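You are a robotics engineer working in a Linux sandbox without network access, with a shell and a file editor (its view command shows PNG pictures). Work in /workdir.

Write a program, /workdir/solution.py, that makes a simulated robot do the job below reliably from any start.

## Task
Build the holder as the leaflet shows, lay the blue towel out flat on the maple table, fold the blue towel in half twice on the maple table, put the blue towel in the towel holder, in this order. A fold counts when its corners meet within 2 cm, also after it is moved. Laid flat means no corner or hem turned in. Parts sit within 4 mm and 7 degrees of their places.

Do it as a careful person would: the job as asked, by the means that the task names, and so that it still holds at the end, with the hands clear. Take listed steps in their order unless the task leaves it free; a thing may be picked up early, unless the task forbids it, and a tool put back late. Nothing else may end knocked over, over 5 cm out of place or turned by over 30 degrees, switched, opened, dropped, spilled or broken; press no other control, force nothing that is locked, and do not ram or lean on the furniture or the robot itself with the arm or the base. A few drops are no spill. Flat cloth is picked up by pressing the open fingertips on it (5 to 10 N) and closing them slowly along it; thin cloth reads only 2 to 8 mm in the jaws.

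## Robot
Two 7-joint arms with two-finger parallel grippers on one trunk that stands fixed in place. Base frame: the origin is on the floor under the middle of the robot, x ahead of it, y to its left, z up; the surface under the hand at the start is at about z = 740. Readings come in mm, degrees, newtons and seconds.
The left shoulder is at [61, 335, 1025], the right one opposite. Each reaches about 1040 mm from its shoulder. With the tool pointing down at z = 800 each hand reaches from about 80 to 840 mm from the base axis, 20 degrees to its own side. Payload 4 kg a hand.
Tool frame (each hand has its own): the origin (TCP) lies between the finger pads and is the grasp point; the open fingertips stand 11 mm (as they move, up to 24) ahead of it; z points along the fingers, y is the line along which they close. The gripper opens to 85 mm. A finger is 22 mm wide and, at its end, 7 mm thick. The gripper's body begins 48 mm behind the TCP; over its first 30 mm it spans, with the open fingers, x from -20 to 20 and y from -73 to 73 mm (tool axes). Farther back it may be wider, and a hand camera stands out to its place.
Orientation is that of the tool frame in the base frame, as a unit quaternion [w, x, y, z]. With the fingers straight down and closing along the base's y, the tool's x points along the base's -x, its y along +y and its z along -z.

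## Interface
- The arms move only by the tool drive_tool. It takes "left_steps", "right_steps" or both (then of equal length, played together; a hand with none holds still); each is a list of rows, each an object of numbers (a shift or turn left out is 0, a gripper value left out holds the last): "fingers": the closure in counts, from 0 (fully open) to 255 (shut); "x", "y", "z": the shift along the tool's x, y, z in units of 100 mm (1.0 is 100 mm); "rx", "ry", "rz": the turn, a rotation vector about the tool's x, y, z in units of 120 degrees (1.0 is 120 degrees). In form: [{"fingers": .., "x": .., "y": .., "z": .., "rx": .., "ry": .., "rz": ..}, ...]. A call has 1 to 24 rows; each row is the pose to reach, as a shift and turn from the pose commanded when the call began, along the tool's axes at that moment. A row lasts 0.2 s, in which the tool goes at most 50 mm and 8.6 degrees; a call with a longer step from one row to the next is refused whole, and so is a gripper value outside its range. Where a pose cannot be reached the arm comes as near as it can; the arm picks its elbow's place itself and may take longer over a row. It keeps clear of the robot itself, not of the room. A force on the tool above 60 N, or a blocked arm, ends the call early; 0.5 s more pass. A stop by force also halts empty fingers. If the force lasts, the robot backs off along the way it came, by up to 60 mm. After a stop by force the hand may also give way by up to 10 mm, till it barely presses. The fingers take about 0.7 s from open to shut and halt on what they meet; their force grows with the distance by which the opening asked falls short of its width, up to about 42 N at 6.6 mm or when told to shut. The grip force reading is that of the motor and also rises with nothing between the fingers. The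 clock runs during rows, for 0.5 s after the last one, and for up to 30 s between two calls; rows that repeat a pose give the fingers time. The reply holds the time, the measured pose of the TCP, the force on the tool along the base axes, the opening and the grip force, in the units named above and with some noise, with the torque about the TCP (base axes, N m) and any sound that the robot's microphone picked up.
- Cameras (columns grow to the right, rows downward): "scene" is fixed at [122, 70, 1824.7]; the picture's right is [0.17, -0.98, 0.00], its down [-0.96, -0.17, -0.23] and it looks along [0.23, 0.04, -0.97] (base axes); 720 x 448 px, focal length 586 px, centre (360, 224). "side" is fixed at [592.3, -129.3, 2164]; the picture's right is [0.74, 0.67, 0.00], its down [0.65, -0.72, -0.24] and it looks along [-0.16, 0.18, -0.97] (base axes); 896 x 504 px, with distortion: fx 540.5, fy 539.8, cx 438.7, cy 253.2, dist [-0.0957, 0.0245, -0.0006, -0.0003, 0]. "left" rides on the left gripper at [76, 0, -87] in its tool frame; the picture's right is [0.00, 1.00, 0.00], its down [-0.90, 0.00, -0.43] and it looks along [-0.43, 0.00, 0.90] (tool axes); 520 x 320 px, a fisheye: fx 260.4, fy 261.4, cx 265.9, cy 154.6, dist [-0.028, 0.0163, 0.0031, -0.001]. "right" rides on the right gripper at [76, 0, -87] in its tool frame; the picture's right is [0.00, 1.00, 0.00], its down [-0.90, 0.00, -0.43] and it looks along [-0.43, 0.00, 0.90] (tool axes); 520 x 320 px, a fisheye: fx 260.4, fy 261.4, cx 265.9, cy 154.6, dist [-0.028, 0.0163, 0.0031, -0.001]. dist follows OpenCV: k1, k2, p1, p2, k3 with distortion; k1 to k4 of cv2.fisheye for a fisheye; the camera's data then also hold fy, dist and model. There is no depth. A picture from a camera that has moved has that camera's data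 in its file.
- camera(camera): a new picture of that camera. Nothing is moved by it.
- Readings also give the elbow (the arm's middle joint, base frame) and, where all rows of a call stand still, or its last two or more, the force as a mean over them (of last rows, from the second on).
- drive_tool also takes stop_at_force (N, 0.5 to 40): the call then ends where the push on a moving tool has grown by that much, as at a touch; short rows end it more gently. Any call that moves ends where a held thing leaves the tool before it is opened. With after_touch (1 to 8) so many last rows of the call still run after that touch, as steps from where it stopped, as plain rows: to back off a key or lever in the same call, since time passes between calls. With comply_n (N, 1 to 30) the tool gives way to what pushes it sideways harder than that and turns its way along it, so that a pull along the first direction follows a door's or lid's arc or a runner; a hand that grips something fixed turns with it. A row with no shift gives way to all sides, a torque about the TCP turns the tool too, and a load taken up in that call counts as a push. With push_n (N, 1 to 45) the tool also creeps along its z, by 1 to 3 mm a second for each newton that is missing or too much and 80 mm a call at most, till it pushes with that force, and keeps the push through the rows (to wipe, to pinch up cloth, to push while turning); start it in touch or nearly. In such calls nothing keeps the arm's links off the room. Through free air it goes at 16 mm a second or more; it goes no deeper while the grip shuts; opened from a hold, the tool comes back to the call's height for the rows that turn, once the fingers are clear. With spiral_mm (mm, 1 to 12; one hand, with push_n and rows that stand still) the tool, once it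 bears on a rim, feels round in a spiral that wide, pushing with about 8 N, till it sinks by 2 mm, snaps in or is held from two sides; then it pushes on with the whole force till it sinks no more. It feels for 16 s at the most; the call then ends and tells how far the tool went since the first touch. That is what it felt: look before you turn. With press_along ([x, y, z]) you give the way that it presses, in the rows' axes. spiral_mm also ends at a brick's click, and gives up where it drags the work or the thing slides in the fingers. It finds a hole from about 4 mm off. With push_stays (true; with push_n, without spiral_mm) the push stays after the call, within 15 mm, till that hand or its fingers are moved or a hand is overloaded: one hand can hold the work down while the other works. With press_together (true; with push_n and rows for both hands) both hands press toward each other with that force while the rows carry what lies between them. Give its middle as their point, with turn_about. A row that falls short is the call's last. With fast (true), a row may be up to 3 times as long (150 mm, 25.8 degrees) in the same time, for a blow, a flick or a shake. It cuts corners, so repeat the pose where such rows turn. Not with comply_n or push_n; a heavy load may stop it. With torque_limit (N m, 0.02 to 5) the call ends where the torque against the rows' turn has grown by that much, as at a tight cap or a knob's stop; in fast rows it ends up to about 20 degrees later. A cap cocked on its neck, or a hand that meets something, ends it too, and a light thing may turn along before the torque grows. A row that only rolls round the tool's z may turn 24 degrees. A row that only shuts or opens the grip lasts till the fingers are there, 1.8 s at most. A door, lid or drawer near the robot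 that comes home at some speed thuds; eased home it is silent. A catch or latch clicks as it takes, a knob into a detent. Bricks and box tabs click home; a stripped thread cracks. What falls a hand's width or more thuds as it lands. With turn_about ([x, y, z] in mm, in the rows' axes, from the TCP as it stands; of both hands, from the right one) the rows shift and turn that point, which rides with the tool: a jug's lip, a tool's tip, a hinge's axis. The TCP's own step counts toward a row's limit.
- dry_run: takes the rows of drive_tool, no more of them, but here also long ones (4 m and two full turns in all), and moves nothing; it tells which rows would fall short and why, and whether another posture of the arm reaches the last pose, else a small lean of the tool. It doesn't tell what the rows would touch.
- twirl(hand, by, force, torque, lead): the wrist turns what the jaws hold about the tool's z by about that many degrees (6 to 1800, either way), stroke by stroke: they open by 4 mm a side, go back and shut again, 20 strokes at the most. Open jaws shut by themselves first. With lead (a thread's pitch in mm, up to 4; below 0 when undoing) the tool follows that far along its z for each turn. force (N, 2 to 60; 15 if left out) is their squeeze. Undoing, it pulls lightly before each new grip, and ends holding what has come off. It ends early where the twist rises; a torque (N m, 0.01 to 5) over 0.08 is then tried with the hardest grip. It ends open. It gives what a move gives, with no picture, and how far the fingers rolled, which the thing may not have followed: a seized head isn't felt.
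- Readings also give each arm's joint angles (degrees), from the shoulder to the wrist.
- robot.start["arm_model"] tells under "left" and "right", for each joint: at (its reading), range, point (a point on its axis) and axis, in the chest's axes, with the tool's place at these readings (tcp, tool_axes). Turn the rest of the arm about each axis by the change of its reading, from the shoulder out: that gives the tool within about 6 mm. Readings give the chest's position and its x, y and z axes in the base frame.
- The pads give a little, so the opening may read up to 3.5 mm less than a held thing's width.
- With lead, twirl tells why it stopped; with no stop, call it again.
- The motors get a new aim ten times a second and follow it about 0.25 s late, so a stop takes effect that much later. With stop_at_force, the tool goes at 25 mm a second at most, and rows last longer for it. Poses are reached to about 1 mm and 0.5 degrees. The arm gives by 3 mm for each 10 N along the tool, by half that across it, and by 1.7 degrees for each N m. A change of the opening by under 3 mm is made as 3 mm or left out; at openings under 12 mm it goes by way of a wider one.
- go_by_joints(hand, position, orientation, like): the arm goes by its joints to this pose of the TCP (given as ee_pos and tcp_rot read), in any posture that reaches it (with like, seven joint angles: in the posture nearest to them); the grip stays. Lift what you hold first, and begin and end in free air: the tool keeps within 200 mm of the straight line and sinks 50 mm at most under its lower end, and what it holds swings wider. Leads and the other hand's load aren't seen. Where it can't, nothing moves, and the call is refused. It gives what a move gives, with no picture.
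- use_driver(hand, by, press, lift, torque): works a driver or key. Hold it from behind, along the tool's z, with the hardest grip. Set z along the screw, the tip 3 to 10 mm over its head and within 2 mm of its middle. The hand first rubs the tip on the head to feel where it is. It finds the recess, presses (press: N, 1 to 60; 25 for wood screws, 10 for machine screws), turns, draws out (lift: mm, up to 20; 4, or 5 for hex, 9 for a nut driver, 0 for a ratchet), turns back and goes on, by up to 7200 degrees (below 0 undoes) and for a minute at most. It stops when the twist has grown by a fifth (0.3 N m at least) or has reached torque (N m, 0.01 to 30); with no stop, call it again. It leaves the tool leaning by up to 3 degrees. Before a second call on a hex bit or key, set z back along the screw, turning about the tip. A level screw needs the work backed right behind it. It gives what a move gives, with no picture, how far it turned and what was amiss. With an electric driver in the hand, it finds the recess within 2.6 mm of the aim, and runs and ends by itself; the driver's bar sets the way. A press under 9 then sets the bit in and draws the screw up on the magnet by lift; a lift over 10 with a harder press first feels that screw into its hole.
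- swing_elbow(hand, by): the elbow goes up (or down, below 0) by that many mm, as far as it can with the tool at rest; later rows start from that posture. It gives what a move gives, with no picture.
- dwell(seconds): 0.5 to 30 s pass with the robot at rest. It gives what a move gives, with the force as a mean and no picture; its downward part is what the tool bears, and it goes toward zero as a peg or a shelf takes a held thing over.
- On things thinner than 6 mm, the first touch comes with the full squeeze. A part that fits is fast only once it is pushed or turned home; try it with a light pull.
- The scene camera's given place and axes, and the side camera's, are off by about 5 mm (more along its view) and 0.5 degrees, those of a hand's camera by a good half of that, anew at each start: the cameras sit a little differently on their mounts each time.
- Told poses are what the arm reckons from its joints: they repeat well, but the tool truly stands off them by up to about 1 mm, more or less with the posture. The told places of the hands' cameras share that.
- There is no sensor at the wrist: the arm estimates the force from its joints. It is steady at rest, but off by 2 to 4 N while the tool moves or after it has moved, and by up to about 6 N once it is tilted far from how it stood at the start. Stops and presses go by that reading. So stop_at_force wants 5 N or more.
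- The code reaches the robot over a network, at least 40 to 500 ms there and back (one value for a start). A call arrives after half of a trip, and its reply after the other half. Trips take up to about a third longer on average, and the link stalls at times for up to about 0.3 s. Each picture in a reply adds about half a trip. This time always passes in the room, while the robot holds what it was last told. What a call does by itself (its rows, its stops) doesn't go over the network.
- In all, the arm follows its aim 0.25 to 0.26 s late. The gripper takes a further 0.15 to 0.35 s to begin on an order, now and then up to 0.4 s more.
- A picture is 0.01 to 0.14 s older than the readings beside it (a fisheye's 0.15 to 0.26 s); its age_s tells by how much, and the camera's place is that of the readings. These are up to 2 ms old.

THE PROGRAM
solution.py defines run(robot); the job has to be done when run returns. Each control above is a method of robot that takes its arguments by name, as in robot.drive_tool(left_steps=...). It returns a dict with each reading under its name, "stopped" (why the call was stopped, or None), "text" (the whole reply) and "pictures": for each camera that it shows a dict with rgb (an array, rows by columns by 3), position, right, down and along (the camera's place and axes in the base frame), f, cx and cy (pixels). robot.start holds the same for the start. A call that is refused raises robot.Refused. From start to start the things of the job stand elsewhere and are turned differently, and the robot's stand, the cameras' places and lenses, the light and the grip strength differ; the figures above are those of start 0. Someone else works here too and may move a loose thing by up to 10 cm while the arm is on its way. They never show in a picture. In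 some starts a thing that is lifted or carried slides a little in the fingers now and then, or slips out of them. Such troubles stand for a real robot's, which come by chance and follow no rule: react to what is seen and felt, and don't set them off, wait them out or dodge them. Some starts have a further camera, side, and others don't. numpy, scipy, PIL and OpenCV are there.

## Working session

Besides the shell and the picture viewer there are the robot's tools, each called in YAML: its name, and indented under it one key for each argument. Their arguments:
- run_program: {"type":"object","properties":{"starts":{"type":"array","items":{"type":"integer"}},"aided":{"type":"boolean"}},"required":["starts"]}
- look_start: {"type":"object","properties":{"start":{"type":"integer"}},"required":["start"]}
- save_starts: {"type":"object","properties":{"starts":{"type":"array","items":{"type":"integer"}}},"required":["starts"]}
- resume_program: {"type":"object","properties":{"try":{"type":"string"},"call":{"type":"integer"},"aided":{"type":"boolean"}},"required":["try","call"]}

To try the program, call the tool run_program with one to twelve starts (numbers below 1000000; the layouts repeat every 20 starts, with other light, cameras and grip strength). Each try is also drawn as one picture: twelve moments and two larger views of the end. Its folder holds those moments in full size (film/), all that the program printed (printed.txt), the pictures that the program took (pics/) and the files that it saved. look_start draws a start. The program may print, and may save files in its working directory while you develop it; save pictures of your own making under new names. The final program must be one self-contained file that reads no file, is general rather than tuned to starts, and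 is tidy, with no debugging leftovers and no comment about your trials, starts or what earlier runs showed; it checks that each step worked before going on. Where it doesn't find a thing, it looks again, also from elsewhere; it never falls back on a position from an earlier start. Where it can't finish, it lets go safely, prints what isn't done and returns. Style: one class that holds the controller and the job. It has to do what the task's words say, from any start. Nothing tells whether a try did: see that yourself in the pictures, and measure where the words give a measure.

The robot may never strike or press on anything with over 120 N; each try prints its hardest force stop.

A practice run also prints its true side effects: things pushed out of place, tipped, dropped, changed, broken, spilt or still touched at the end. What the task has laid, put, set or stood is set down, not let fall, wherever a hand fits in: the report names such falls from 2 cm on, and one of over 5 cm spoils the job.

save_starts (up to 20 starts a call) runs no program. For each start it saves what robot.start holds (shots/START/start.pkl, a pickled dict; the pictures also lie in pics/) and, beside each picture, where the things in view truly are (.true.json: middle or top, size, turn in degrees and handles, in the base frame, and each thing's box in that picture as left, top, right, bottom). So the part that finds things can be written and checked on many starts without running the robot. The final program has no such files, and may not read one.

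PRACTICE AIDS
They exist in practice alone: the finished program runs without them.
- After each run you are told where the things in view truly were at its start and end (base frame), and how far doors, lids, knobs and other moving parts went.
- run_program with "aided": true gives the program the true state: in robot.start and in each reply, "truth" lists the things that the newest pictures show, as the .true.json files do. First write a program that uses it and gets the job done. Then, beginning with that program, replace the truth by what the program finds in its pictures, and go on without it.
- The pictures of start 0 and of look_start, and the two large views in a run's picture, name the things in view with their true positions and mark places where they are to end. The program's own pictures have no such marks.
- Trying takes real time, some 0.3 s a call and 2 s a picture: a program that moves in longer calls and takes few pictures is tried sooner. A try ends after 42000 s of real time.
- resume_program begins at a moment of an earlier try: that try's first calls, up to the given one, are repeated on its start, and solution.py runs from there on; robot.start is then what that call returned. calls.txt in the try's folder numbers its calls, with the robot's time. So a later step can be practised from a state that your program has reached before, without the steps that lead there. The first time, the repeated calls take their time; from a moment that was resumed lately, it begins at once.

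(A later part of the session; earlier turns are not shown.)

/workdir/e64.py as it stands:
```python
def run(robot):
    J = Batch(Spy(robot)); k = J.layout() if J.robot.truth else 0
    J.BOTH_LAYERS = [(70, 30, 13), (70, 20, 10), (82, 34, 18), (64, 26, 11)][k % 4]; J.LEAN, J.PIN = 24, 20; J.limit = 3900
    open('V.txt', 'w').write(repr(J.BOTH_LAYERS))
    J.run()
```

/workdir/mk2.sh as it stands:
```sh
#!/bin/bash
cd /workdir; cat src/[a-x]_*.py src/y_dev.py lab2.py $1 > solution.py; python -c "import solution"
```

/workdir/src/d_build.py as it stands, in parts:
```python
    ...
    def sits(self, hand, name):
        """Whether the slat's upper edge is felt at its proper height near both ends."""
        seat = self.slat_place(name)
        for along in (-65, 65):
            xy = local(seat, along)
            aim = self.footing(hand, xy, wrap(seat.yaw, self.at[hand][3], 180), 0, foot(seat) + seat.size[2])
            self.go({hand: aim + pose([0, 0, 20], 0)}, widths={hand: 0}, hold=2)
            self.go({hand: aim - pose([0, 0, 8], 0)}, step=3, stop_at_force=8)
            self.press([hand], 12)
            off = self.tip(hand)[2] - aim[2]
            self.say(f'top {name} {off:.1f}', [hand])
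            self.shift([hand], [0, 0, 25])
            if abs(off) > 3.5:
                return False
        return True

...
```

```bash
cd /workdir; rm -f /tmp/mock/say.txt; time timeout 250 python mock.py 8; cut -c1-150 /tmp/mock/say.txt | head -70; cut -c1-130 runs/078_start288/say.txt | head -50
```

```text
8 t 295 calls 144 pics 58 Not done: build the holder; lay out, fold and stow the towel (a slat was not found).
  see1 1.38 260.0 [379.1 455.  783.3] -0 up[ 0.3  0.  10. ] #26 t38(4) 
  see1 1.21 260.0 [379.8 417.1 789.1] 1 up[-0.2  0.1 10. ] #26 t38(5) 
  see1 0.91 236.0 [379.4 370.3 775.8] -0 up[ 0.1 -0.1 10. ] #26 t38(5) 
  see3 1.20 260.0 [379.3 414.8 782.9] -0 up[ 0.   0.1 10. ] #33 t45(7) 
  see3 1.12 236.0 [379.4 375.1 786.7] -180 up[ 0.  0. 10.] #33 t45(7) 
  see3 1.24 260.0 [379.9 455.  782.8] 0 up[ 0.1  0.  10. ] #33 t45(8) 
base [ 383. -256.] -11.01 #40 t61(8)  l: [ 452.9 -132.1  867. ] F[0, 0, 0] w10.0
rim 12.0 #55 t89(9) force r: [ 374.4 -336.9  783. ] F[0, 0, 0] w10.0
swept 12.0 #58 t96(9) force r: [ 365.3 -352.4  771. ] F[0, 0, 0] w10.0
top right -0.4 #63 t104(9)  r: [ 300.5 -339.8  807. ] F[0, 0, 0] w2.5
top right 0.0 #67 t110(9)  r: [ 428.1 -364.6  807. ] F[0, 0, 0] w2.5
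  see1 1.21 260.0 [379.9 417.3 789.5] 1 up[-0.3  0.2 10. ] #72 t116(9) 
  see1 0.91 236.0 [379.5 370.3 775.5] 0 up[ 0.1 -0.1 10. ] #72 t116(10) 
  see3 1.17 236.0 [379.8 375.  787. ] -180 up[ 0.   0.1 10. ] #79 t123(11) 
  see3 1.25 260.0 [379.5 415.  782.9] 0 up[ 0. -0. 10.] #79 t123(12) 
base [ 383.1 -256. ] -10.98 #86 t138(12)  l: [ 453.  -132.1  867. ] F[0, 0, 0] w10.0
rim 12.9 #88 t142(12) force l: [ 405.3 -177.8  783.9] F[0, 0, 0] w10.0
swept 12.0 #91 t149(12) force l: [ 402.7 -160.   771.9] F[0, 0, 0] w10.0
top left 0.0 #96 t158(12)  l: [ 337.9 -147.4  807. ] F[0, 0, 0] w2.5
top left 0.0 #100 t164(12)  l: [ 465.5 -172.2  807. ] F[0, 0, 0] w2.5
  see1 0.91 236.0 [379.6 370.5 775.7] -0 up[ 0.1 -0.1 10. ] #104 t170(13) 
  see3 1.23 236.0 [380.6 374.9 786.8] -0 up[-0.1  0.  10. ] #111 t178(14) 
base [ 383. -256.] -10.99 #118 t193(14)  l: [ 452.9 -132.1  875. ] F[0, 0, 0] w10.0
rim 48.8 #120 t198(14) force l: [ 475.7 -266.8  839.8] F[0, 0, 0] w10.0
swept 24.0 #123 t205(14) force l: [ 492.3 -270.1  815.8] F[0, 0, 0] w10.0
hop 0 48.0 #125 t209(14) force l: [ 491.  -276.9  791.8] F[0, 0, 0] w10.0
top cross -5.2 #130 t217(14)  l: [ 478.6 -340.7  827. ] F[0, 0, 0] w2.5
  see1 0.63 236.0 [ 491.9 -276.5  800.9] -101 up[ 0.2  0.5 10. ] #137 t228(15) 
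  see3 0.26 236.0 [ 446.7 -279.   786.5] -79 up[-0.7 -1.2 -9.9] #143 t232(17) 
  see1 0.11 236.0 [268.7 -81.1 823.7] 42 up[ 6.  -6.3 -4.9] #146 t236(18) 
none #153 t243(19) 
  see1 0.29 236.0 [ 352.7 -254.2  770.1] 3 up[-0.1  9.8 -2.1] #155 t247(20) 
none #162 t254(21) 
  see1 0.29 236.0 [ 393.7 -231.   807. ] -13 up[-0.9 -4.9  8.7] #164 t257(21) 
none #171 t264(22) 
  see1 0.55 236.0 [ 414.8 -145.9  786.1] 168 up[-1.  -1.2 -9.9] #174 t271(23) 
  see3 0.35 236.0 [ 399.1 -197.7  805.7] -11 up[1.9 9.8 0.4] #181 t278(24) 
  see3 0.49 236.0 [ 489.6 -274.4  797.2] -102 up[-0.1  0.1 10. ] #188 t284(26) 
  see3 0.26 236.0 [ 450.3 -258.7  787.3] 56 up[ 0.2  1.1 -9.9] #194 t289(28) 
  see1 0.65 236.0 [ 491.5 -278.4  802.8] 79 up[-0.1 -0.6 10. ] #196 t291(28) 
  see3 0.24 236.0 [ 394.6 -303.9  785.3] 167 up[ 1.7  9.2 -3.6] #202 t295(30) 
  see1 1.17 260.0 [379.3 454.6 777.7] 0 up[ 0.  -0.1 10. ] #26 t58(76) 
  see1 0.97 236.0 [390.5 412.  799.9] 180 up[-0.2 -3.2 -9.5] #26 t58(77) 
  see1 0.78 260.0 [366.4 358.3 782.6] 1 up[0.2 4.2 9.1] #26 t58(77) 
  see3 1.07 260.0 [380.3 455.8 780.9] 0 up[ 0.1 -0.3 10. ] #33 t70(95) 
  see3 0.88 236.0 [380.1 375.3 784.5] -180 up[ 0.  -0.1 10. ] #33 t70(96) 
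  see3 0.83 260.0 [380.3 415.2 781.2] 0 up[ 0.  -0.1 10. ] #33 t70(97) 
base [ 383.6 -255.7] -11.11 #40 t91(140)  l: [ 452.9 -132.1  867.5] F[-0.1, 1.2, -0.1] w9.9
rim 12.1 #55 t128(230) stopped r: [ 375.1 -336.7  783.1] F[-3.5, -1.7, 2.0] w9.9
swept 12.3 #58 t136(254)  r: [ 366.3 -352.6  770.8] F[-5.4, 0.8, 4.8] w9.9
  see1 0.98 236.0 [390.6 422.5 799.1] 179 up[ -0.1  -0.4 -10. ] #64 t145(276) 
  see1 0.78 260.0 [366.2 354.  772.8] 1 up[-0.1 -4.3 -9. ] #64 t145(276) 
  see3 1.07 260.0 [380.  415.4 781. ] 0 up[-0. -0. 10.] #71 t157(302) 
  see3 0.93 236.0 [379.9 375.4 784.7] 0 up[-0. -0. 10.] #71 t157(303) 
base [ 383.9 -255.9] -11.01 #78 t176(349)  l: [ 452.3 -132.5  870.3] F[1.4, 0.8, -0.1] w9.9
rim 9.7 #80 t182(364) stopped l: [ 406.9 -178.7  780.7] F[0.9, 1.4, 1.5] w9.9
swept 12.4 #83 t190(388)  l: [ 403.  -160.4  768.3] F[-2.3, 0.9, 4.3] w9.9
  see1 0.77 236.0 [378.9 354.8 773.9] 1 up[ 0.2 -4.2 -9.1] #88 t198(409) 
  see3 1.21 236.0 [379.9 375.9 784.2] 0 up[ 0.  -0.2 10. ] #95 t210(436) 
base [ 383.1 -255.9] -11.03 #102 t228(482)  l: [ 455.9 -131.4  874. ] F[0.7, 0.8, 0.0] w9.9
rim 49.6 #104 t234(498) stopped l: [ 476.3 -268.1  840.6] F[1.9, 3.0, 2.7] w9.9
swept 24.5 #107 t242(523) stopped l: [ 491.6 -271.1  816.1] F[1.8, 2.3, 2.9] w9.9
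hop 0 24.7 #109 t245(533) stopped l: [ 491.1 -276.6  815.8] F[2.7, 1.8, 0.1] w9.9
hop 1.3 48.8 #111 t249(546)  l: [ 490.8 -275.9  791.8] F[0.7, 0.2, 5.4] w9.9
BUILT #113 t252(554) 
SEE p29 stray 38 sides [162. 233. 110. 226.] mid [386. 108.] | open 0.27 top 811 L 96 171 S 103 196 D 272 68 [[458,-4,1],[402,83,1
BEGIN O #118 t261(574) 
270.0 [364. 248.] 0.40 a-57 i-147 [468.  90.] 1.00 a114 i-156 #118 t261(574) 
gap 138 #135 t316(853) stopped l: [ 328.4  118.4 1145.8] F[2.7, 1.8, 1.3] w2.8 r: [ 470.4  118.9 1144.9] F[-3.2, -2.3, 2.6] w2.8
SEE p31 stray 16 sides [249. 382. 250. 392.] mid [392. 114.] | open 0.88 top 769 L 379 372 S 193 233 D 399 462 [[449,-65,2],[256,-
BEGIN O #149 t351(999) 
390.0 [520. 304.] 0.98 a-90 i180 [482. -82.] 0.89 a84 i174 #149 t351(999) 
gap 298 #158 t376(1128)  l: [ 400.2  265.  1022.9] F[1.5, -1.6, 1.4] w2.8 r: [ 399.6  -30.9 1023.9] F[-2.0, 0.5, 2.7] w6.4
SEE p33 stray 10 sides [232. 383. 286. 395.] mid [414. 102.] | open 0.93 top 763 L 375 385 S 203 272 D 426 466 [[506,-78,1],[305,-
BEGIN O #174 t408(1309) 
dragged #179 t420(1339)  l: [335.  217.  741.1] F[2.8, 1.8, 5.9] w0.0 r: [334.  -12.6 741.1] F[-1.8, -0.8, 4.2] w0.0
SEE p35 stray 18 sides [252. 368. 284. 402.] mid [348. 102.] | open 0.95 top 765 L 372 385 S 218 270 D 432 466 [[455,-74,1],[239,-
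BEGIN O #186 t429(1354) 
390.0 [476. 292.] 1.00 a-90 i180 [468. -80.] 0.77 a102 i-168 #186 t429(1354) 
gap 285 #195 t451(1432) stopped l: [ 400.1  262.7 1022.7] F[0.7, -3.0, 1.0] w3.2 r: [ 399.5  -25.9 1022.6] F[-3.5, 2.6, 2.1] w4.8
SEE p37 stray 18 sides [244. 375. 286. 400.] mid [412. 104.] | open 0.95 top 763 L 337 385 S 216 274 D 393 471 [[511,-30,1],[310,-
BEGIN O #211 t483(1543) 
390.0 [262. 274.] 1.00 a-84 i6 [ 312. -108.] 0.94 a96 i6 #211 t483(1543) 
gap 286 #220 t506(1612) stopped l: [ 399.1  262.5 1023.5] F[-0.2, -2.7, 0.6] w3.7 r: [ 399.6  -27.5 1023.1] F[-3.2, 2.5, 1.2] w2.8
SEE p39 stray 7 sides [275. 390. 265. 382.] mid [397. 121.] | open 0.96 top 756 L 391 375 S 271 270 D 469 468 [[527,-74,6],[256,-6
BEGIN 1 #233 t533(1733) 
askew 11 #233 t533(1733) 
SEE p41 stray 3 sides [275. 195. 275. 197.] mid [401.  60.] | open 0.52 top 748 L 4 3 S 276 277 D 278 275 [[538,155,1],[262,156,4]
BEGIN 2 #253 t585(1963) 
centre [403.1 -38.1] [399.8 158. ] outline [402.6 -38.1] [399.6 158. ] #253 t585(1963) 
SEE p43 stray 4 sides [139. 198. 141. 196.] mid [445.  59.] | open 0.26 top 759 L 4 12 S 6 14 D 17 5 [[517,153,5],[513,155,1],[501
real	0m30.685s
user	0m35.768s
sys	0m1.462s
```

```bash
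cd /workdir; sed -i 's/            if abs(off) > 3.5:/            if not -8 < off < 3.5:/' src/d_build.py; grep -n "off < 3.5" src/d_build.py; ./mk2.sh e64.py; timeout 250 python mock.py 8
```

```text
256:            if not -8 < off < 3.5:
8 t 357 calls 172 pics 48
```

run_program:
  starts: [372,373,374,375,376,377,378,379,380,381,382,383]
  aided: true

```text
start 372: the program ran to its end; ended at 972 s after 485 calls; force stops 0; side effects: none; picture: runs/087_start372/film.png
truly, at the start (base frame, mm): towel holder middle [376.0, -229.0, 749.0], turned -81.0 degrees; side slat middle [380.0, 508.0, 782.0], turned -91.0 degrees; side slat middle [380.0, 468.0, 782.0], turned -91.0 degrees; cross slat middle [380.0, 428.0, 786.0], turned -91.0 degrees; blue towel middle [382.0, 136.0, 761.0], its own corners [[458.0, 46.0, 741.0], [402.0, 133.0, 741.0], [352.0, 297.0, 741.0], [470.0, 141.0, 741.0]], 27% lying open; maple table top [585.0, 120.0, 740.0], turned -90.0 degrees; towel holder top [358.0, -231.0, 759.0], turned -81.0 degrees; slat board middle [380.0, 468.0, 754.0], turned -91.0 degrees; towel holder leaflet middle [707.0, 120.0, 873.0], turned -88.0 degrees; filter base middle [884.0, 555.0, 772.0], turned -85.0 degrees
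truly, at the end (base frame, mm): towel holder middle [369.0, -232.0, 749.0], turned -79.0 degrees; side slat middle [388.0, -329.0, 777.0], turned -79.0 degrees; side slat middle [350.0, -137.0, 777.0], turned -79.0 degrees; cross slat middle [476.0, -213.0, 793.0], turned -169.0 degrees; blue towel middle [414.0, 116.0, 742.0], its own corners [[552.0, 205.0, 741.0], [276.0, 205.0, 741.0], [274.0, 208.0, 742.0], [549.0, 208.0, 741.0]], 50% lying open; maple table top [585.0, 120.0, 740.0], turned -90.0 degrees; towel holder top [351.0, -236.0, 759.0], turned -79.0 degrees; towel holder leaflet middle [707.0, 120.0, 873.0], turned -88.0 degrees; slat board middle [380.0, 468.0, 754.0], turned -91.0 degrees
Not done: lay out, fold and stow the towel (time).

start 373: the program ran to its end; ended at 1037 s after 539 calls; force stops 0; side effects: none; picture: runs/087_start373/film.png
truly, at the start (base frame, mm): towel holder middle [407.0, -124.0, 749.0], turned -103.0 degrees; side slat middle [367.0, 609.0, 782.0], turned -94.0 degrees; side slat middle [364.0, 569.0, 782.0], turned -94.0 degrees; cross slat middle [361.0, 529.0, 786.0], turned -94.0 degrees; blue towel middle [382.0, 236.0, 761.0], its own corners [[458.0, 146.0, 741.0], [402.0, 233.0, 741.0], [352.0, 397.0, 741.0], [470.0, 241.0, 741.0]], 27% lying open; maple table top [585.0, 220.0, 740.0], turned -90.0 degrees; towel holder top [389.0, -120.0, 759.0], turned -103.0 degrees; slat board middle [364.0, 569.0, 754.0], turned -94.0 degrees; filter base middle [879.0, 642.0, 772.0], turned -87.0 degrees; towel holder leaflet middle [692.0, 206.0, 873.0], turned -90.0 degrees
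truly, at the end (base frame, mm): towel holder middle [409.0, -125.0, 749.0], turned -103.0 degrees; side slat middle [388.0, -221.0, 777.0], turned -103.0 degrees; side slat middle [431.0, -30.0, 777.0], turned -103.0 degrees; cross slat middle [517.0, -149.0, 793.0], turned 167.0 degrees; blue towel middle [329.0, 274.0, 748.0], its own corners [[477.0, 387.0, 741.0], [301.0, 482.0, 741.0], [426.0, 138.0, 747.0], [262.0, 121.0, 741.0]], 51% lying open; maple table top [585.0, 220.0, 740.0], turned -90.0 degrees; towel holder top [391.0, -121.0, 759.0], turned -103.0 degrees; towel holder leaflet middle [692.0, 206.0, 873.0], turned -90.0 degrees; slat board middle [362.0, 585.0, 754.0], turned -96.0 degrees
Not done: lay out, fold and stow the towel (time).

start 374: the program ran to its end; ended at 655 s after 278 calls; force stops 0; side effects: none; picture: runs/087_start374/film.png
truly, at the start (base frame, mm): towel holder middle [355.0, -202.0, 749.0], turned -90.0 degrees; side slat middle [362.0, 506.0, 782.0], turned -94.0 degrees; side slat middle [359.0, 466.0, 782.0], turned -94.0 degrees; cross slat middle [356.0, 426.0, 786.0], turned -94.0 degrees; blue towel middle [382.0, 136.0, 761.0], its own corners [[458.0, 46.0, 741.0], [402.0, 133.0, 741.0], [352.0, 297.0, 741.0], [470.0, 141.0, 741.0]], 27% lying open; maple table top [585.0, 120.0, 740.0], turned -90.0 degrees; towel holder top [337.0, -202.0, 759.0], turned -90.0 degrees; slat board middle [359.0, 466.0, 754.0], turned -94.0 degrees; towel holder leaflet middle [688.0, 108.0, 873.0], turned -99.0 degrees
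truly, at the end (base frame, mm): towel holder middle [358.0, -202.0, 749.0], turned -91.0 degrees; side slat middle [357.0, -302.0, 777.0], turned -91.0 degrees; side slat middle [359.0, -104.0, 777.0], turned -91.0 degrees; cross slat middle [468.0, -205.0, 793.0], turned 179.0 degrees; blue towel middle [337.0, -190.0, 763.0], its own corners [[244.0, -115.0, 762.0], [249.0, -121.0, 761.0], [246.0, -134.0, 760.0], [247.0, -117.0, 764.0]], 26% lying open; maple table top [585.0, 120.0, 740.0], turned -90.0 degrees; towel holder top [340.0, -202.0, 759.0], turned -91.0 degrees; slat board middle [359.0, 466.0, 754.0], turned -94.0 degrees

start 375: the program ran to its end; ended at 931 s after 446 calls; force stops 0; side effects: none; picture: runs/087_start375/film.png
truly, at the start (base frame, mm): towel holder middle [367.0, -256.0, 749.0], turned -93.0 degrees; side slat middle [417.0, 450.0, 782.0], turned -102.0 degrees; side slat middle [409.0, 411.0, 782.0], turned -102.0 degrees; cross slat middle [401.0, 372.0, 786.0], turned -102.0 degrees; blue towel middle [382.0, 86.0, 761.0], its own corners [[458.0, -4.0, 741.0], [402.0, 83.0, 741.0], [352.0, 247.0, 741.0], [470.0, 91.0, 741.0]], 27% lying open; maple table top [585.0, 70.0, 740.0], turned -90.0 degrees; towel holder top [349.0, -256.0, 759.0], turned -93.0 degrees; towel holder leaflet middle [714.0, 58.0, 873.0], turned -87.0 degrees; slat board middle [409.0, 411.0, 754.0], turned -102.0 degrees
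truly, at the end (base frame, mm): towel holder middle [370.0, -256.0, 749.0], turned -92.0 degrees; side slat middle [365.0, -354.0, 777.0], turned -92.0 degrees; side slat middle [374.0, -159.0, 777.0], turned -92.0 degrees; cross slat middle [479.0, -261.0, 793.0], turned 178.0 degrees; blue towel middle [382.0, 89.0, 746.0], its own corners [[318.0, 172.0, 743.0], [329.0, 193.0, 752.0], [331.0, 173.0, 750.0], [335.0, 170.0, 741.0]], 29% lying open; maple table top [585.0, 70.0, 740.0], turned -90.0 degrees; towel holder top [352.0, -256.0, 759.0], turned -92.0 degrees; towel holder leaflet middle [714.0, 58.0, 873.0], turned -87.0 degrees; slat board middle [409.0, 413.0, 754.0], turned -102.0 degrees
Not done: lay out, fold and stow the towel (time).

start 376: the program ran to its end; ended at 782 s after 393 calls; force stops 0; side effects: none; picture: runs/087_start376/film.png
truly, at the start (base frame, mm): towel holder middle [393.0, -196.0, 749.0], turned -99.0 degrees; side slat middle [383.0, 507.0, 782.0], turned -89.0 degrees; side slat middle [384.0, 467.0, 782.0], turned -89.0 degrees; cross slat middle [385.0, 427.0, 786.0], turned -89.0 degrees; blue towel middle [382.0, 136.0, 761.0], its own corners [[458.0, 46.0, 741.0], [402.0, 133.0, 741.0], [352.0, 297.0, 741.0], [470.0, 141.0, 741.0]], 27% lying open; maple table top [585.0, 120.0, 740.0], turned -90.0 degrees; towel holder top [375.0, -194.0, 759.0], turned -99.0 degrees; slat board middle [384.0, 467.0, 754.0], turned -89.0 degrees; towel holder leaflet middle [693.0, 110.0, 873.0], turned -94.0 degrees
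truly, at the end (base frame, mm): towel holder middle [393.0, -189.0, 749.0], turned -97.0 degrees; side slat middle [381.0, -286.0, 777.0], turned -97.0 degrees; side slat middle [405.0, -91.0, 777.0], turned -97.0 degrees; cross slat middle [501.0, -203.0, 793.0], turned -7.0 degrees; blue towel middle [374.0, -176.0, 763.0], its own corners [[290.0, -93.0, 761.0], [292.0, -100.0, 760.0], [286.0, -113.0, 760.0], [295.0, -93.0, 763.0]], 27% lying open; maple table top [585.0, 120.0, 740.0], turned -90.0 degrees; towel holder top [375.0, -187.0, 759.0], turned -97.0 degrees; slat board middle [384.0, 469.0, 754.0], turned -89.0 degrees

start 377: the program ran to its end; ended at 975 s after 419 calls; force stops 0; side effects: none; picture: runs/087_start377/film.png
truly, at the start (base frame, mm): towel holder middle [375.0, -128.0, 749.0], turned -90.0 degrees; side slat middle [371.0, 607.0, 782.0], turned -89.0 degrees; side slat middle [372.0, 567.0, 782.0], turned -89.0 degrees; cross slat middle [373.0, 527.0, 786.0], turned -89.0 degrees; blue towel middle [382.0, 236.0, 761.0], its own corners [[458.0, 146.0, 741.0], [402.0, 233.0, 741.0], [352.0, 397.0, 741.0], [470.0, 241.0, 741.0]], 27% lying open; maple table top [585.0, 220.0, 740.0], turned -90.0 degrees; towel holder top [357.0, -128.0, 759.0], turned -90.0 degrees; slat board middle [372.0, 567.0, 754.0], turned -89.0 degrees; towel holder leaflet middle [686.0, 216.0, 873.0], turned -86.0 degrees
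truly, at the end (base frame, mm): towel holder middle [375.0, -128.0, 749.0], turned -90.0 degrees; side slat middle [376.0, -30.0, 777.0], turned -90.0 degrees; side slat middle [374.0, -226.0, 777.0], turned -91.0 degrees; cross slat middle [486.0, -128.0, 793.0], turned 179.0 degrees; blue towel middle [376.0, 197.0, 745.0], its own corners [[304.0, 274.0, 742.0], [306.0, 292.0, 741.0], [319.0, 270.0, 747.0], [317.0, 277.0, 742.0]], 28% lying open; maple table top [585.0, 220.0, 740.0], turned -90.0 degrees; towel holder top [357.0, -128.0, 759.0], turned -90.0 degrees; towel holder leaflet middle [686.0, 216.0, 873.0], turned -86.0 degrees; slat board middle [372.0, 568.0, 754.0], turned -89.0 degrees
Not done: lay out, fold and stow the towel (time).

start 378: the program ran to its end; ended at 877 s after 368 calls; force stops 0; side effects: none; picture: runs/087_start378/film.png
truly, at the start (base frame, mm): towel holder middle [354.0, -227.0, 749.0], turned -94.0 degrees; side slat middle [403.0, 502.0, 782.0], turned -100.0 degrees; side slat middle [396.0, 462.0, 782.0], turned -100.0 degrees; cross slat middle [389.0, 423.0, 786.0], turned -100.0 degrees; blue towel middle [382.0, 136.0, 761.0], its own corners [[458.0, 46.0, 741.0], [402.0, 133.0, 741.0], [352.0, 297.0, 741.0], [470.0, 141.0, 741.0]], 27% lying open; maple table top [585.0, 120.0, 740.0], turned -90.0 degrees; towel holder top [336.0, -226.0, 759.0], turned -94.0 degrees; slat board middle [396.0, 462.0, 754.0], turned -100.0 degrees; towel holder leaflet middle [701.0, 141.0, 873.0], turned -87.0 degrees
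truly, at the end (base frame, mm): towel holder middle [355.0, -229.0, 749.0], turned -94.0 degrees; side slat middle [348.0, -327.0, 777.0], turned -94.0 degrees; side slat middle [361.0, -131.0, 777.0], turned -94.0 degrees; cross slat middle [465.0, -238.0, 793.0], turned -4.0 degrees; blue towel middle [402.0, 51.0, 749.0], its own corners [[471.0, 142.0, 741.0], [274.0, 67.0, 743.0], [335.0, 156.0, 741.0], [489.0, 53.0, 761.0]], 40% lying open; maple table top [585.0, 120.0, 740.0], turned -90.0 degrees; towel holder top [337.0, -228.0, 759.0], turned -94.0 degrees; towel holder leaflet middle [701.0, 141.0, 873.0], turned -87.0 degrees; slat board middle [396.0, 465.0, 754.0], turned -100.0 degrees
Not done: lay out, fold and stow the towel (a hand could not get to its place).

start 379: the program ran to its end; ended at 743 s after 375 calls; force stops 0; side effects: none; picture: runs/087_start379/film.png
truly, at the start (base frame, mm): towel holder middle [386.0, -159.0, 749.0], turned -91.0 degrees; side slat middle [380.0, 559.0, 782.0], turned -82.0 degrees; side slat middle [385.0, 520.0, 782.0], turned -82.0 degrees; cross slat middle [391.0, 480.0, 786.0], turned -82.0 degrees; blue towel middle [382.0, 186.0, 761.0], its own corners [[458.0, 96.0, 741.0], [402.0, 183.0, 741.0], [352.0, 347.0, 741.0], [470.0, 191.0, 741.0]], 27% lying open; maple table top [585.0, 170.0, 740.0], turned -90.0 degrees; towel holder top [368.0, -158.0, 759.0], turned -91.0 degrees; slat board middle [385.0, 520.0, 754.0], turned -82.0 degrees; towel holder leaflet middle [693.0, 176.0, 873.0], turned -95.0 degrees
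truly, at the end (base frame, mm): towel holder middle [388.0, -158.0, 749.0], turned -91.0 degrees; side slat middle [386.0, -256.0, 777.0], turned -91.0 degrees; side slat middle [389.0, -60.0, 777.0], turned -91.0 degrees; cross slat middle [498.0, -160.0, 793.0], turned 179.0 degrees; blue towel middle [377.0, 209.0, 745.0], its own corners [[288.0, 275.0, 741.0], [257.0, 254.0, 741.0], [293.0, 285.0, 748.0], [314.0, 292.0, 741.0]], 30% lying open; maple table top [585.0, 170.0, 740.0], turned -90.0 degrees; towel holder top [370.0, -158.0, 759.0], turned -91.0 degrees; slat board middle [385.0, 520.0, 754.0], turned -82.0 degrees; towel holder leaflet middle [693.0, 176.0, 873.0], turned -95.0 degrees
Not done: lay out, fold and stow the towel (a hand could not get to its place).

start 380: the program ran to its end; ended at 945 s after 419 calls; force stops 0; side effects: none; picture: runs/087_start380/film.png
truly, at the start (base frame, mm): towel holder middle [388.0, -210.0, 749.0], turned -78.0 degrees; side slat middle [363.0, 501.0, 782.0], turned -94.0 degrees; side slat middle [360.0, 462.0, 782.0], turned -94.0 degrees; cross slat middle [357.0, 422.0, 786.0], turned -94.0 degrees; blue towel middle [382.0, 136.0, 761.0], its own corners [[458.0, 46.0, 741.0], [402.0, 133.0, 741.0], [352.0, 297.0, 741.0], [470.0, 141.0, 741.0]], 27% lying open; maple table top [585.0, 120.0, 740.0], turned -90.0 degrees; towel holder top [370.0, -214.0, 759.0], turned -78.0 degrees; slat board middle [360.0, 462.0, 754.0], turned -94.0 degrees; towel holder leaflet middle [696.0, 138.0, 873.0], turned -88.0 degrees
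truly, at the end (base frame, mm): towel holder middle [389.0, -210.0, 749.0], turned -78.0 degrees; side slat middle [410.0, -305.0, 777.0], turned -78.0 degrees; side slat middle [368.0, -114.0, 777.0], turned -78.0 degrees; cross slat middle [497.0, -186.0, 793.0], turned 12.0 degrees; blue towel middle [425.0, 195.0, 747.0], its own corners [[364.0, 378.0, 770.0], [528.0, 363.0, 751.0], [565.0, 10.0, 745.0], [334.0, 12.0, 741.0]], 71% lying open; maple table top [585.0, 120.0, 740.0], turned -90.0 degrees; towel holder top [371.0, -214.0, 759.0], turned -78.0 degrees; towel holder leaflet middle [696.0, 138.0, 873.0], turned -88.0 degrees; slat board middle [360.0, 465.0, 754.0], turned -94.0 degrees
Not done: lay out, fold and stow the towel (time).

start 381: the program ran to its end; ended at 935 s after 412 calls; force stops 0; side effects: none; picture: runs/087_start381/film.png
truly, at the start (base frame, mm): towel holder middle [401.0, -213.0, 749.0], turned -107.0 degrees; side slat middle [402.0, 501.0, 782.0], turned -97.0 degrees; side slat middle [397.0, 461.0, 782.0], turned -97.0 degrees; cross slat middle [392.0, 422.0, 786.0], turned -97.0 degrees; blue towel middle [382.0, 136.0, 761.0], its own corners [[458.0, 46.0, 741.0], [402.0, 133.0, 741.0], [352.0, 297.0, 741.0], [470.0, 141.0, 741.0]], 27% lying open; maple table top [585.0, 120.0, 740.0], turned -90.0 degrees; towel holder top [384.0, -208.0, 759.0], turned -107.0 degrees; slat board middle [397.0, 461.0, 754.0], turned -97.0 degrees; towel holder leaflet middle [716.0, 138.0, 873.0], turned -93.0 degrees
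truly, at the end (base frame, mm): towel holder middle [402.0, -213.0, 749.0], turned -107.0 degrees; side slat middle [431.0, -119.0, 777.0], turned -108.0 degrees; side slat middle [373.0, -307.0, 777.0], turned -107.0 degrees; cross slat middle [506.0, -247.0, 793.0], turned -17.0 degrees; blue towel middle [408.0, 129.0, 747.0], its own corners [[530.0, 119.0, 742.0], [380.0, 130.0, 741.0], [274.0, 263.0, 741.0], [523.0, 215.0, 741.0]], 51% lying open; maple table top [585.0, 120.0, 740.0], turned -90.0 degrees; towel holder top [385.0, -208.0, 759.0], turned -107.0 degrees; slat board middle [397.0, 461.0, 754.0], turned -97.0 degrees; towel holder leaflet middle [716.0, 138.0, 873.0], turned -93.0 degrees
Not done: lay out, fold and stow the towel (time).

start 382: the program ran to its end; ended at 1029 s after 454 calls; force stops 0; side effects: none; picture: runs/087_start382/film.png
truly, at the start (base frame, mm): towel holder middle [371.0, -204.0, 749.0], turned -99.0 degrees; side slat middle [383.0, 508.0, 782.0], turned -76.0 degrees; side slat middle [392.0, 469.0, 782.0], turned -76.0 degrees; cross slat middle [402.0, 430.0, 786.0], turned -76.0 degrees; blue towel middle [382.0, 136.0, 761.0], its own corners [[458.0, 46.0, 741.0], [402.0, 133.0, 741.0], [352.0, 297.0, 741.0], [470.0, 141.0, 741.0]], 27% lying open; maple table top [585.0, 120.0, 740.0], turned -90.0 degrees; towel holder top [353.0, -201.0, 759.0], turned -99.0 degrees; slat board middle [392.0, 469.0, 754.0], turned -76.0 degrees; towel holder leaflet middle [717.0, 127.0, 873.0], turned -93.0 degrees
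truly, at the end (base frame, mm): towel holder middle [373.0, -204.0, 749.0], turned -99.0 degrees; side slat middle [388.0, -108.0, 777.0], turned -99.0 degrees; side slat middle [358.0, -301.0, 777.0], turned -99.0 degrees; cross slat middle [482.0, -221.0, 793.0], turned 171.0 degrees; blue towel middle [411.0, 140.0, 742.0], its own corners [[550.0, 234.0, 741.0], [274.0, 232.0, 741.0], [275.0, 234.0, 744.0], [550.0, 233.0, 743.0]], 52% lying open; maple table top [585.0, 120.0, 740.0], turned -90.0 degrees; towel holder top [356.0, -201.0, 759.0], turned -99.0 degrees; towel holder leaflet middle [717.0, 127.0, 873.0], turned -93.0 degrees; slat board middle [392.0, 470.0, 754.0], turned -76.0 degrees
Not done: lay out, fold and stow the towel (time).

start 383: the program ran to its end; ended at 416 s after 234 calls; force stops 0; side effects: none; picture: runs/087_start383/film.png
truly, at the start (base frame, mm): towel holder middle [382.0, -221.0, 749.0], turned -105.0 degrees; side slat middle [395.0, 502.0, 782.0], turned -90.0 degrees; side slat middle [395.0, 462.0, 782.0], turned -90.0 degrees; cross slat middle [396.0, 422.0, 786.0], turned -90.0 degrees; blue towel middle [382.0, 136.0, 761.0], its own corners [[458.0, 46.0, 741.0], [402.0, 133.0, 741.0], [352.0, 297.0, 741.0], [470.0, 141.0, 741.0]], 27% lying open; maple table top [585.0, 120.0, 740.0], turned -90.0 degrees; towel holder top [364.0, -216.0, 759.0], turned -105.0 degrees; slat board middle [395.0, 462.0, 754.0], turned -90.0 degrees; towel holder leaflet middle [701.0, 96.0, 873.0], turned -98.0 degrees
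truly, at the end (base frame, mm): towel holder middle [385.0, -222.0, 749.0], turned -104.0 degrees; side slat middle [361.0, -317.0, 777.0], turned -104.0 degrees; side slat middle [410.0, -127.0, 783.0], turned -105.0 degrees; cross slat middle [406.0, 439.0, 786.0], turned -84.0 degrees; blue towel middle [382.0, 136.0, 761.0], its own corners [[458.0, 46.0, 741.0], [402.0, 133.0, 741.0], [352.0, 297.0, 741.0], [470.0, 141.0, 741.0]], 27% lying open; maple table top [585.0, 120.0, 740.0], turned -90.0 degrees; towel holder top [368.0, -217.0, 759.0], turned -104.0 degrees; slat board middle [401.0, 478.0, 754.0], turned -84.0 degrees; towel holder leaflet middle [701.0, 96.0, 873.0], turned -98.0 degrees
Not done: build the holder; lay out, fold and stow the towel (the base of the holder was not found).
```

```bash
cd /workdir; python nd.py 87
```

```text
372 (70,30,13) atO#149 43 atO#181 21 atO#208 19 atO#230 24 atO#249 22 atO#268 20 atO#291 21 atO#313 25 atO#336 20 atO#358 23 atO#381 27 atO#403 27 atO#426 16 atO#448 12 
  at1#465 D39 13 atO#485 17
373 (70,20,10) atO#242 40 atO#274 22 
  at1#299 D4 9 at2 2,0/3,2 7|279,196,282,195 2tent#324 w3.9/3.3 h[-1,16,8] 
   at3#343 M20 c1:-4,10 c2:13,14 c3:15,4 t21 12|152,198,146,202 w2.4/2.4 
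   at3#363 M22 c1:-4,10 c2:13,17 c3:15,5 t21 11|145,200,151,204 w2.4/3.6 
   at3#383 M24 c1:-4,9 c2:14,19 c3:15,5 t21 12|140,201,153,205 w2.4/3.6 
   atO#403 M24 c1:-5,9 c2:14,19 c3:14,5 t22 12|138,201,153,204 
   atO#436 M26 c1:-8,-7 c2:4,-5 c3:15,5 t25 10|133,195,148,192 atO#473 69 atO#507 78 atO#532 41
374 (82,34,18) atO#142 39 atO#173 47 
  at1#198 D8 9 at2 -3,1/0,1 6|278,195,281,192 2tent#223 w4.8/3.9 h[3,13,7] 
   at4#242 M15 c1:1,-5 c2:8,-2 c3:10,1 t18 3|137,197,143,196 w4.8/4.5 h[3,11,7] 
   4free#262 M19 c1:5,-6 c2:2,-19 c3:3,-2 t36 
   at5#269 M19 c1:5,-6 c2:2,-19 c3:3,-2 t36 4|201,141,198,141
375 (64,26,11) atO#146 34 atO#177 22 atO#202 16 atO#225 13 atO#250 9 atO#273 17 atO#298 13 atO#321 15 
  at1#346 D7 6 at2 0,0/2,4 3|277,193,278,199 2tent#371 w3.6/3.6 h[6,11,9] 
   atO#390 M34 c1:5,24 c2:9,31 c3:15,-1 t21 13|156,204,139,206 
   atO#423 M25 c1:9,21 c2:12,2 c3:15,-1 t38 28|147,201,150,202 
   atO#442 M26 c1:11,21 c2:13,1 c3:17,-2 t39 28|146,203,150,203
376 (70,30,13) atO#256 44 atO#288 38 
  at1#313 D4 6 at2 0,-1/1,3 6|274,195,278,194 2tent#338 w5.1/6.1 h[4,13,8] 
   at4#357 M15 c1:0,-3 c2:7,3 c3:14,0 t17 3|132,196,138,192 w4.8/4.0 h[2,12,6] 
   4free#377 M22 c1:2,-7 c2:-4,-20 c3:5,0 t40 
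   at5#384 M22 c1:2,-7 c2:-4,-20 c3:5,0 t40 5|199,139,198,141
377 (70,20,10) atO#147 38 atO#178 23 atO#203 12 atO#225 15 atO#250 10 atO#272 16 
  at1#295 D28 15 at2 -17,-16/-5,0 4|277,197,279,197 2tent#320 w5.9/6.3 h[6,4,16] 
   at3#339 M38 c1:4,18 c2:1,15 c3:28,-12 t18 10|151,202,135,201 w5.5/3.7 h[7,7,17] 
   atO#360 M21 c1:4,20 c2:2,13 c3:14,1 t28 23|147,202,141,202 
   atO#379 M20 c1:4,20 c2:4,20 c3:13,3 t18 12|155,205,136,204 
   atO#412 M26 c1:2,18 c2:15,-4 c3:13,3 t37 22|141,206,151,197
378 (82,34,18) atO#167 40 atO#198 22 
  at1#223 D5 7 at2 0,2/2,2 5|275,196,283,195 2tent#248 w12.8/3.5 h[1,42,53] atO#267 13 atO#301 31 atO#322 30 atO#347 45
379 (64,26,11) atO#187 37 atO#218 10 
  at1#243 D0 9 at2 1,1/3,-1 6|275,196,283,195 2tent#268 w5.1/3.1 h[-32,10,9] 
   atO#287 M56 c1:-32,-22 c2:6,-4 c3:17,6 t27 13|140,199,166,192 
   atO#320 M48 c1:-17,-15 c2:4,3 c3:22,13 t20 13|156,195,160,193 atO#354 17
380 (70,30,13) atO#144 38 atO#175 14 
  at1#200 D10 5 at2 -3,2/0,2 4|278,196,279,193 2tent#225 w4.4/3.7 h[27,31,9] 
   at3#244 M32 c1:23,14 c2:24,18 c3:10,2 t19 12|136,195,143,207 w6.7/4.4 h[38,44,4] 
   at3#265 M46 c1:37,18 c2:38,22 c3:12,-2 t18 13|133,198,151,209 w5.5/4.4 h[38,46,5] 
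   atO#286 M49 c1:35,21 c2:40,26 c3:9,-3 t18 14|133,201,151,211 atO#306 25 atO#341 23 atO#374 77 atO#409 10
381 (70,20,10) atO#140 39 atO#171 9 
  at1#196 D5 6 at2 1,1/1,3 5|279,196,283,193 2tent#222 w4.2/6.1 h[6,9,5] 
   atO#241 M18 c1:6,16 c2:9,11 c3:12,3 t28 19|149,200,145,196 atO#275 26 atO#300 17 
  at1#325 D2 8 at2 -1,1/2,2 5|279,196,276,196 2tent#350 w4.9/6.1 h[4,8,5] 
   atO#369 M17 c1:6,16 c2:6,13 c3:16,4 t19 10|156,199,135,202 atO#404 20
382 (82,34,18) atO#212 36 atO#243 8 
  at1#268 D3 10 at2 0,2/3,-1 5|277,195,279,194 2tent#293 w2.9/7.7 at2 16,-8/13,4 6|275,195,282,191 2tent#315 w4.5/6.4 h[-31,-6,-9] 
   atO#334 M34 c1:-34,-1 c2:-10,10 c3:-2,-5 t19 9|157,205,157,195 atO#368 15 atO#403 19 
  at1#428 D9 6 at2 0,-1/1,2 3|273,196,280,196
383 no notes
```

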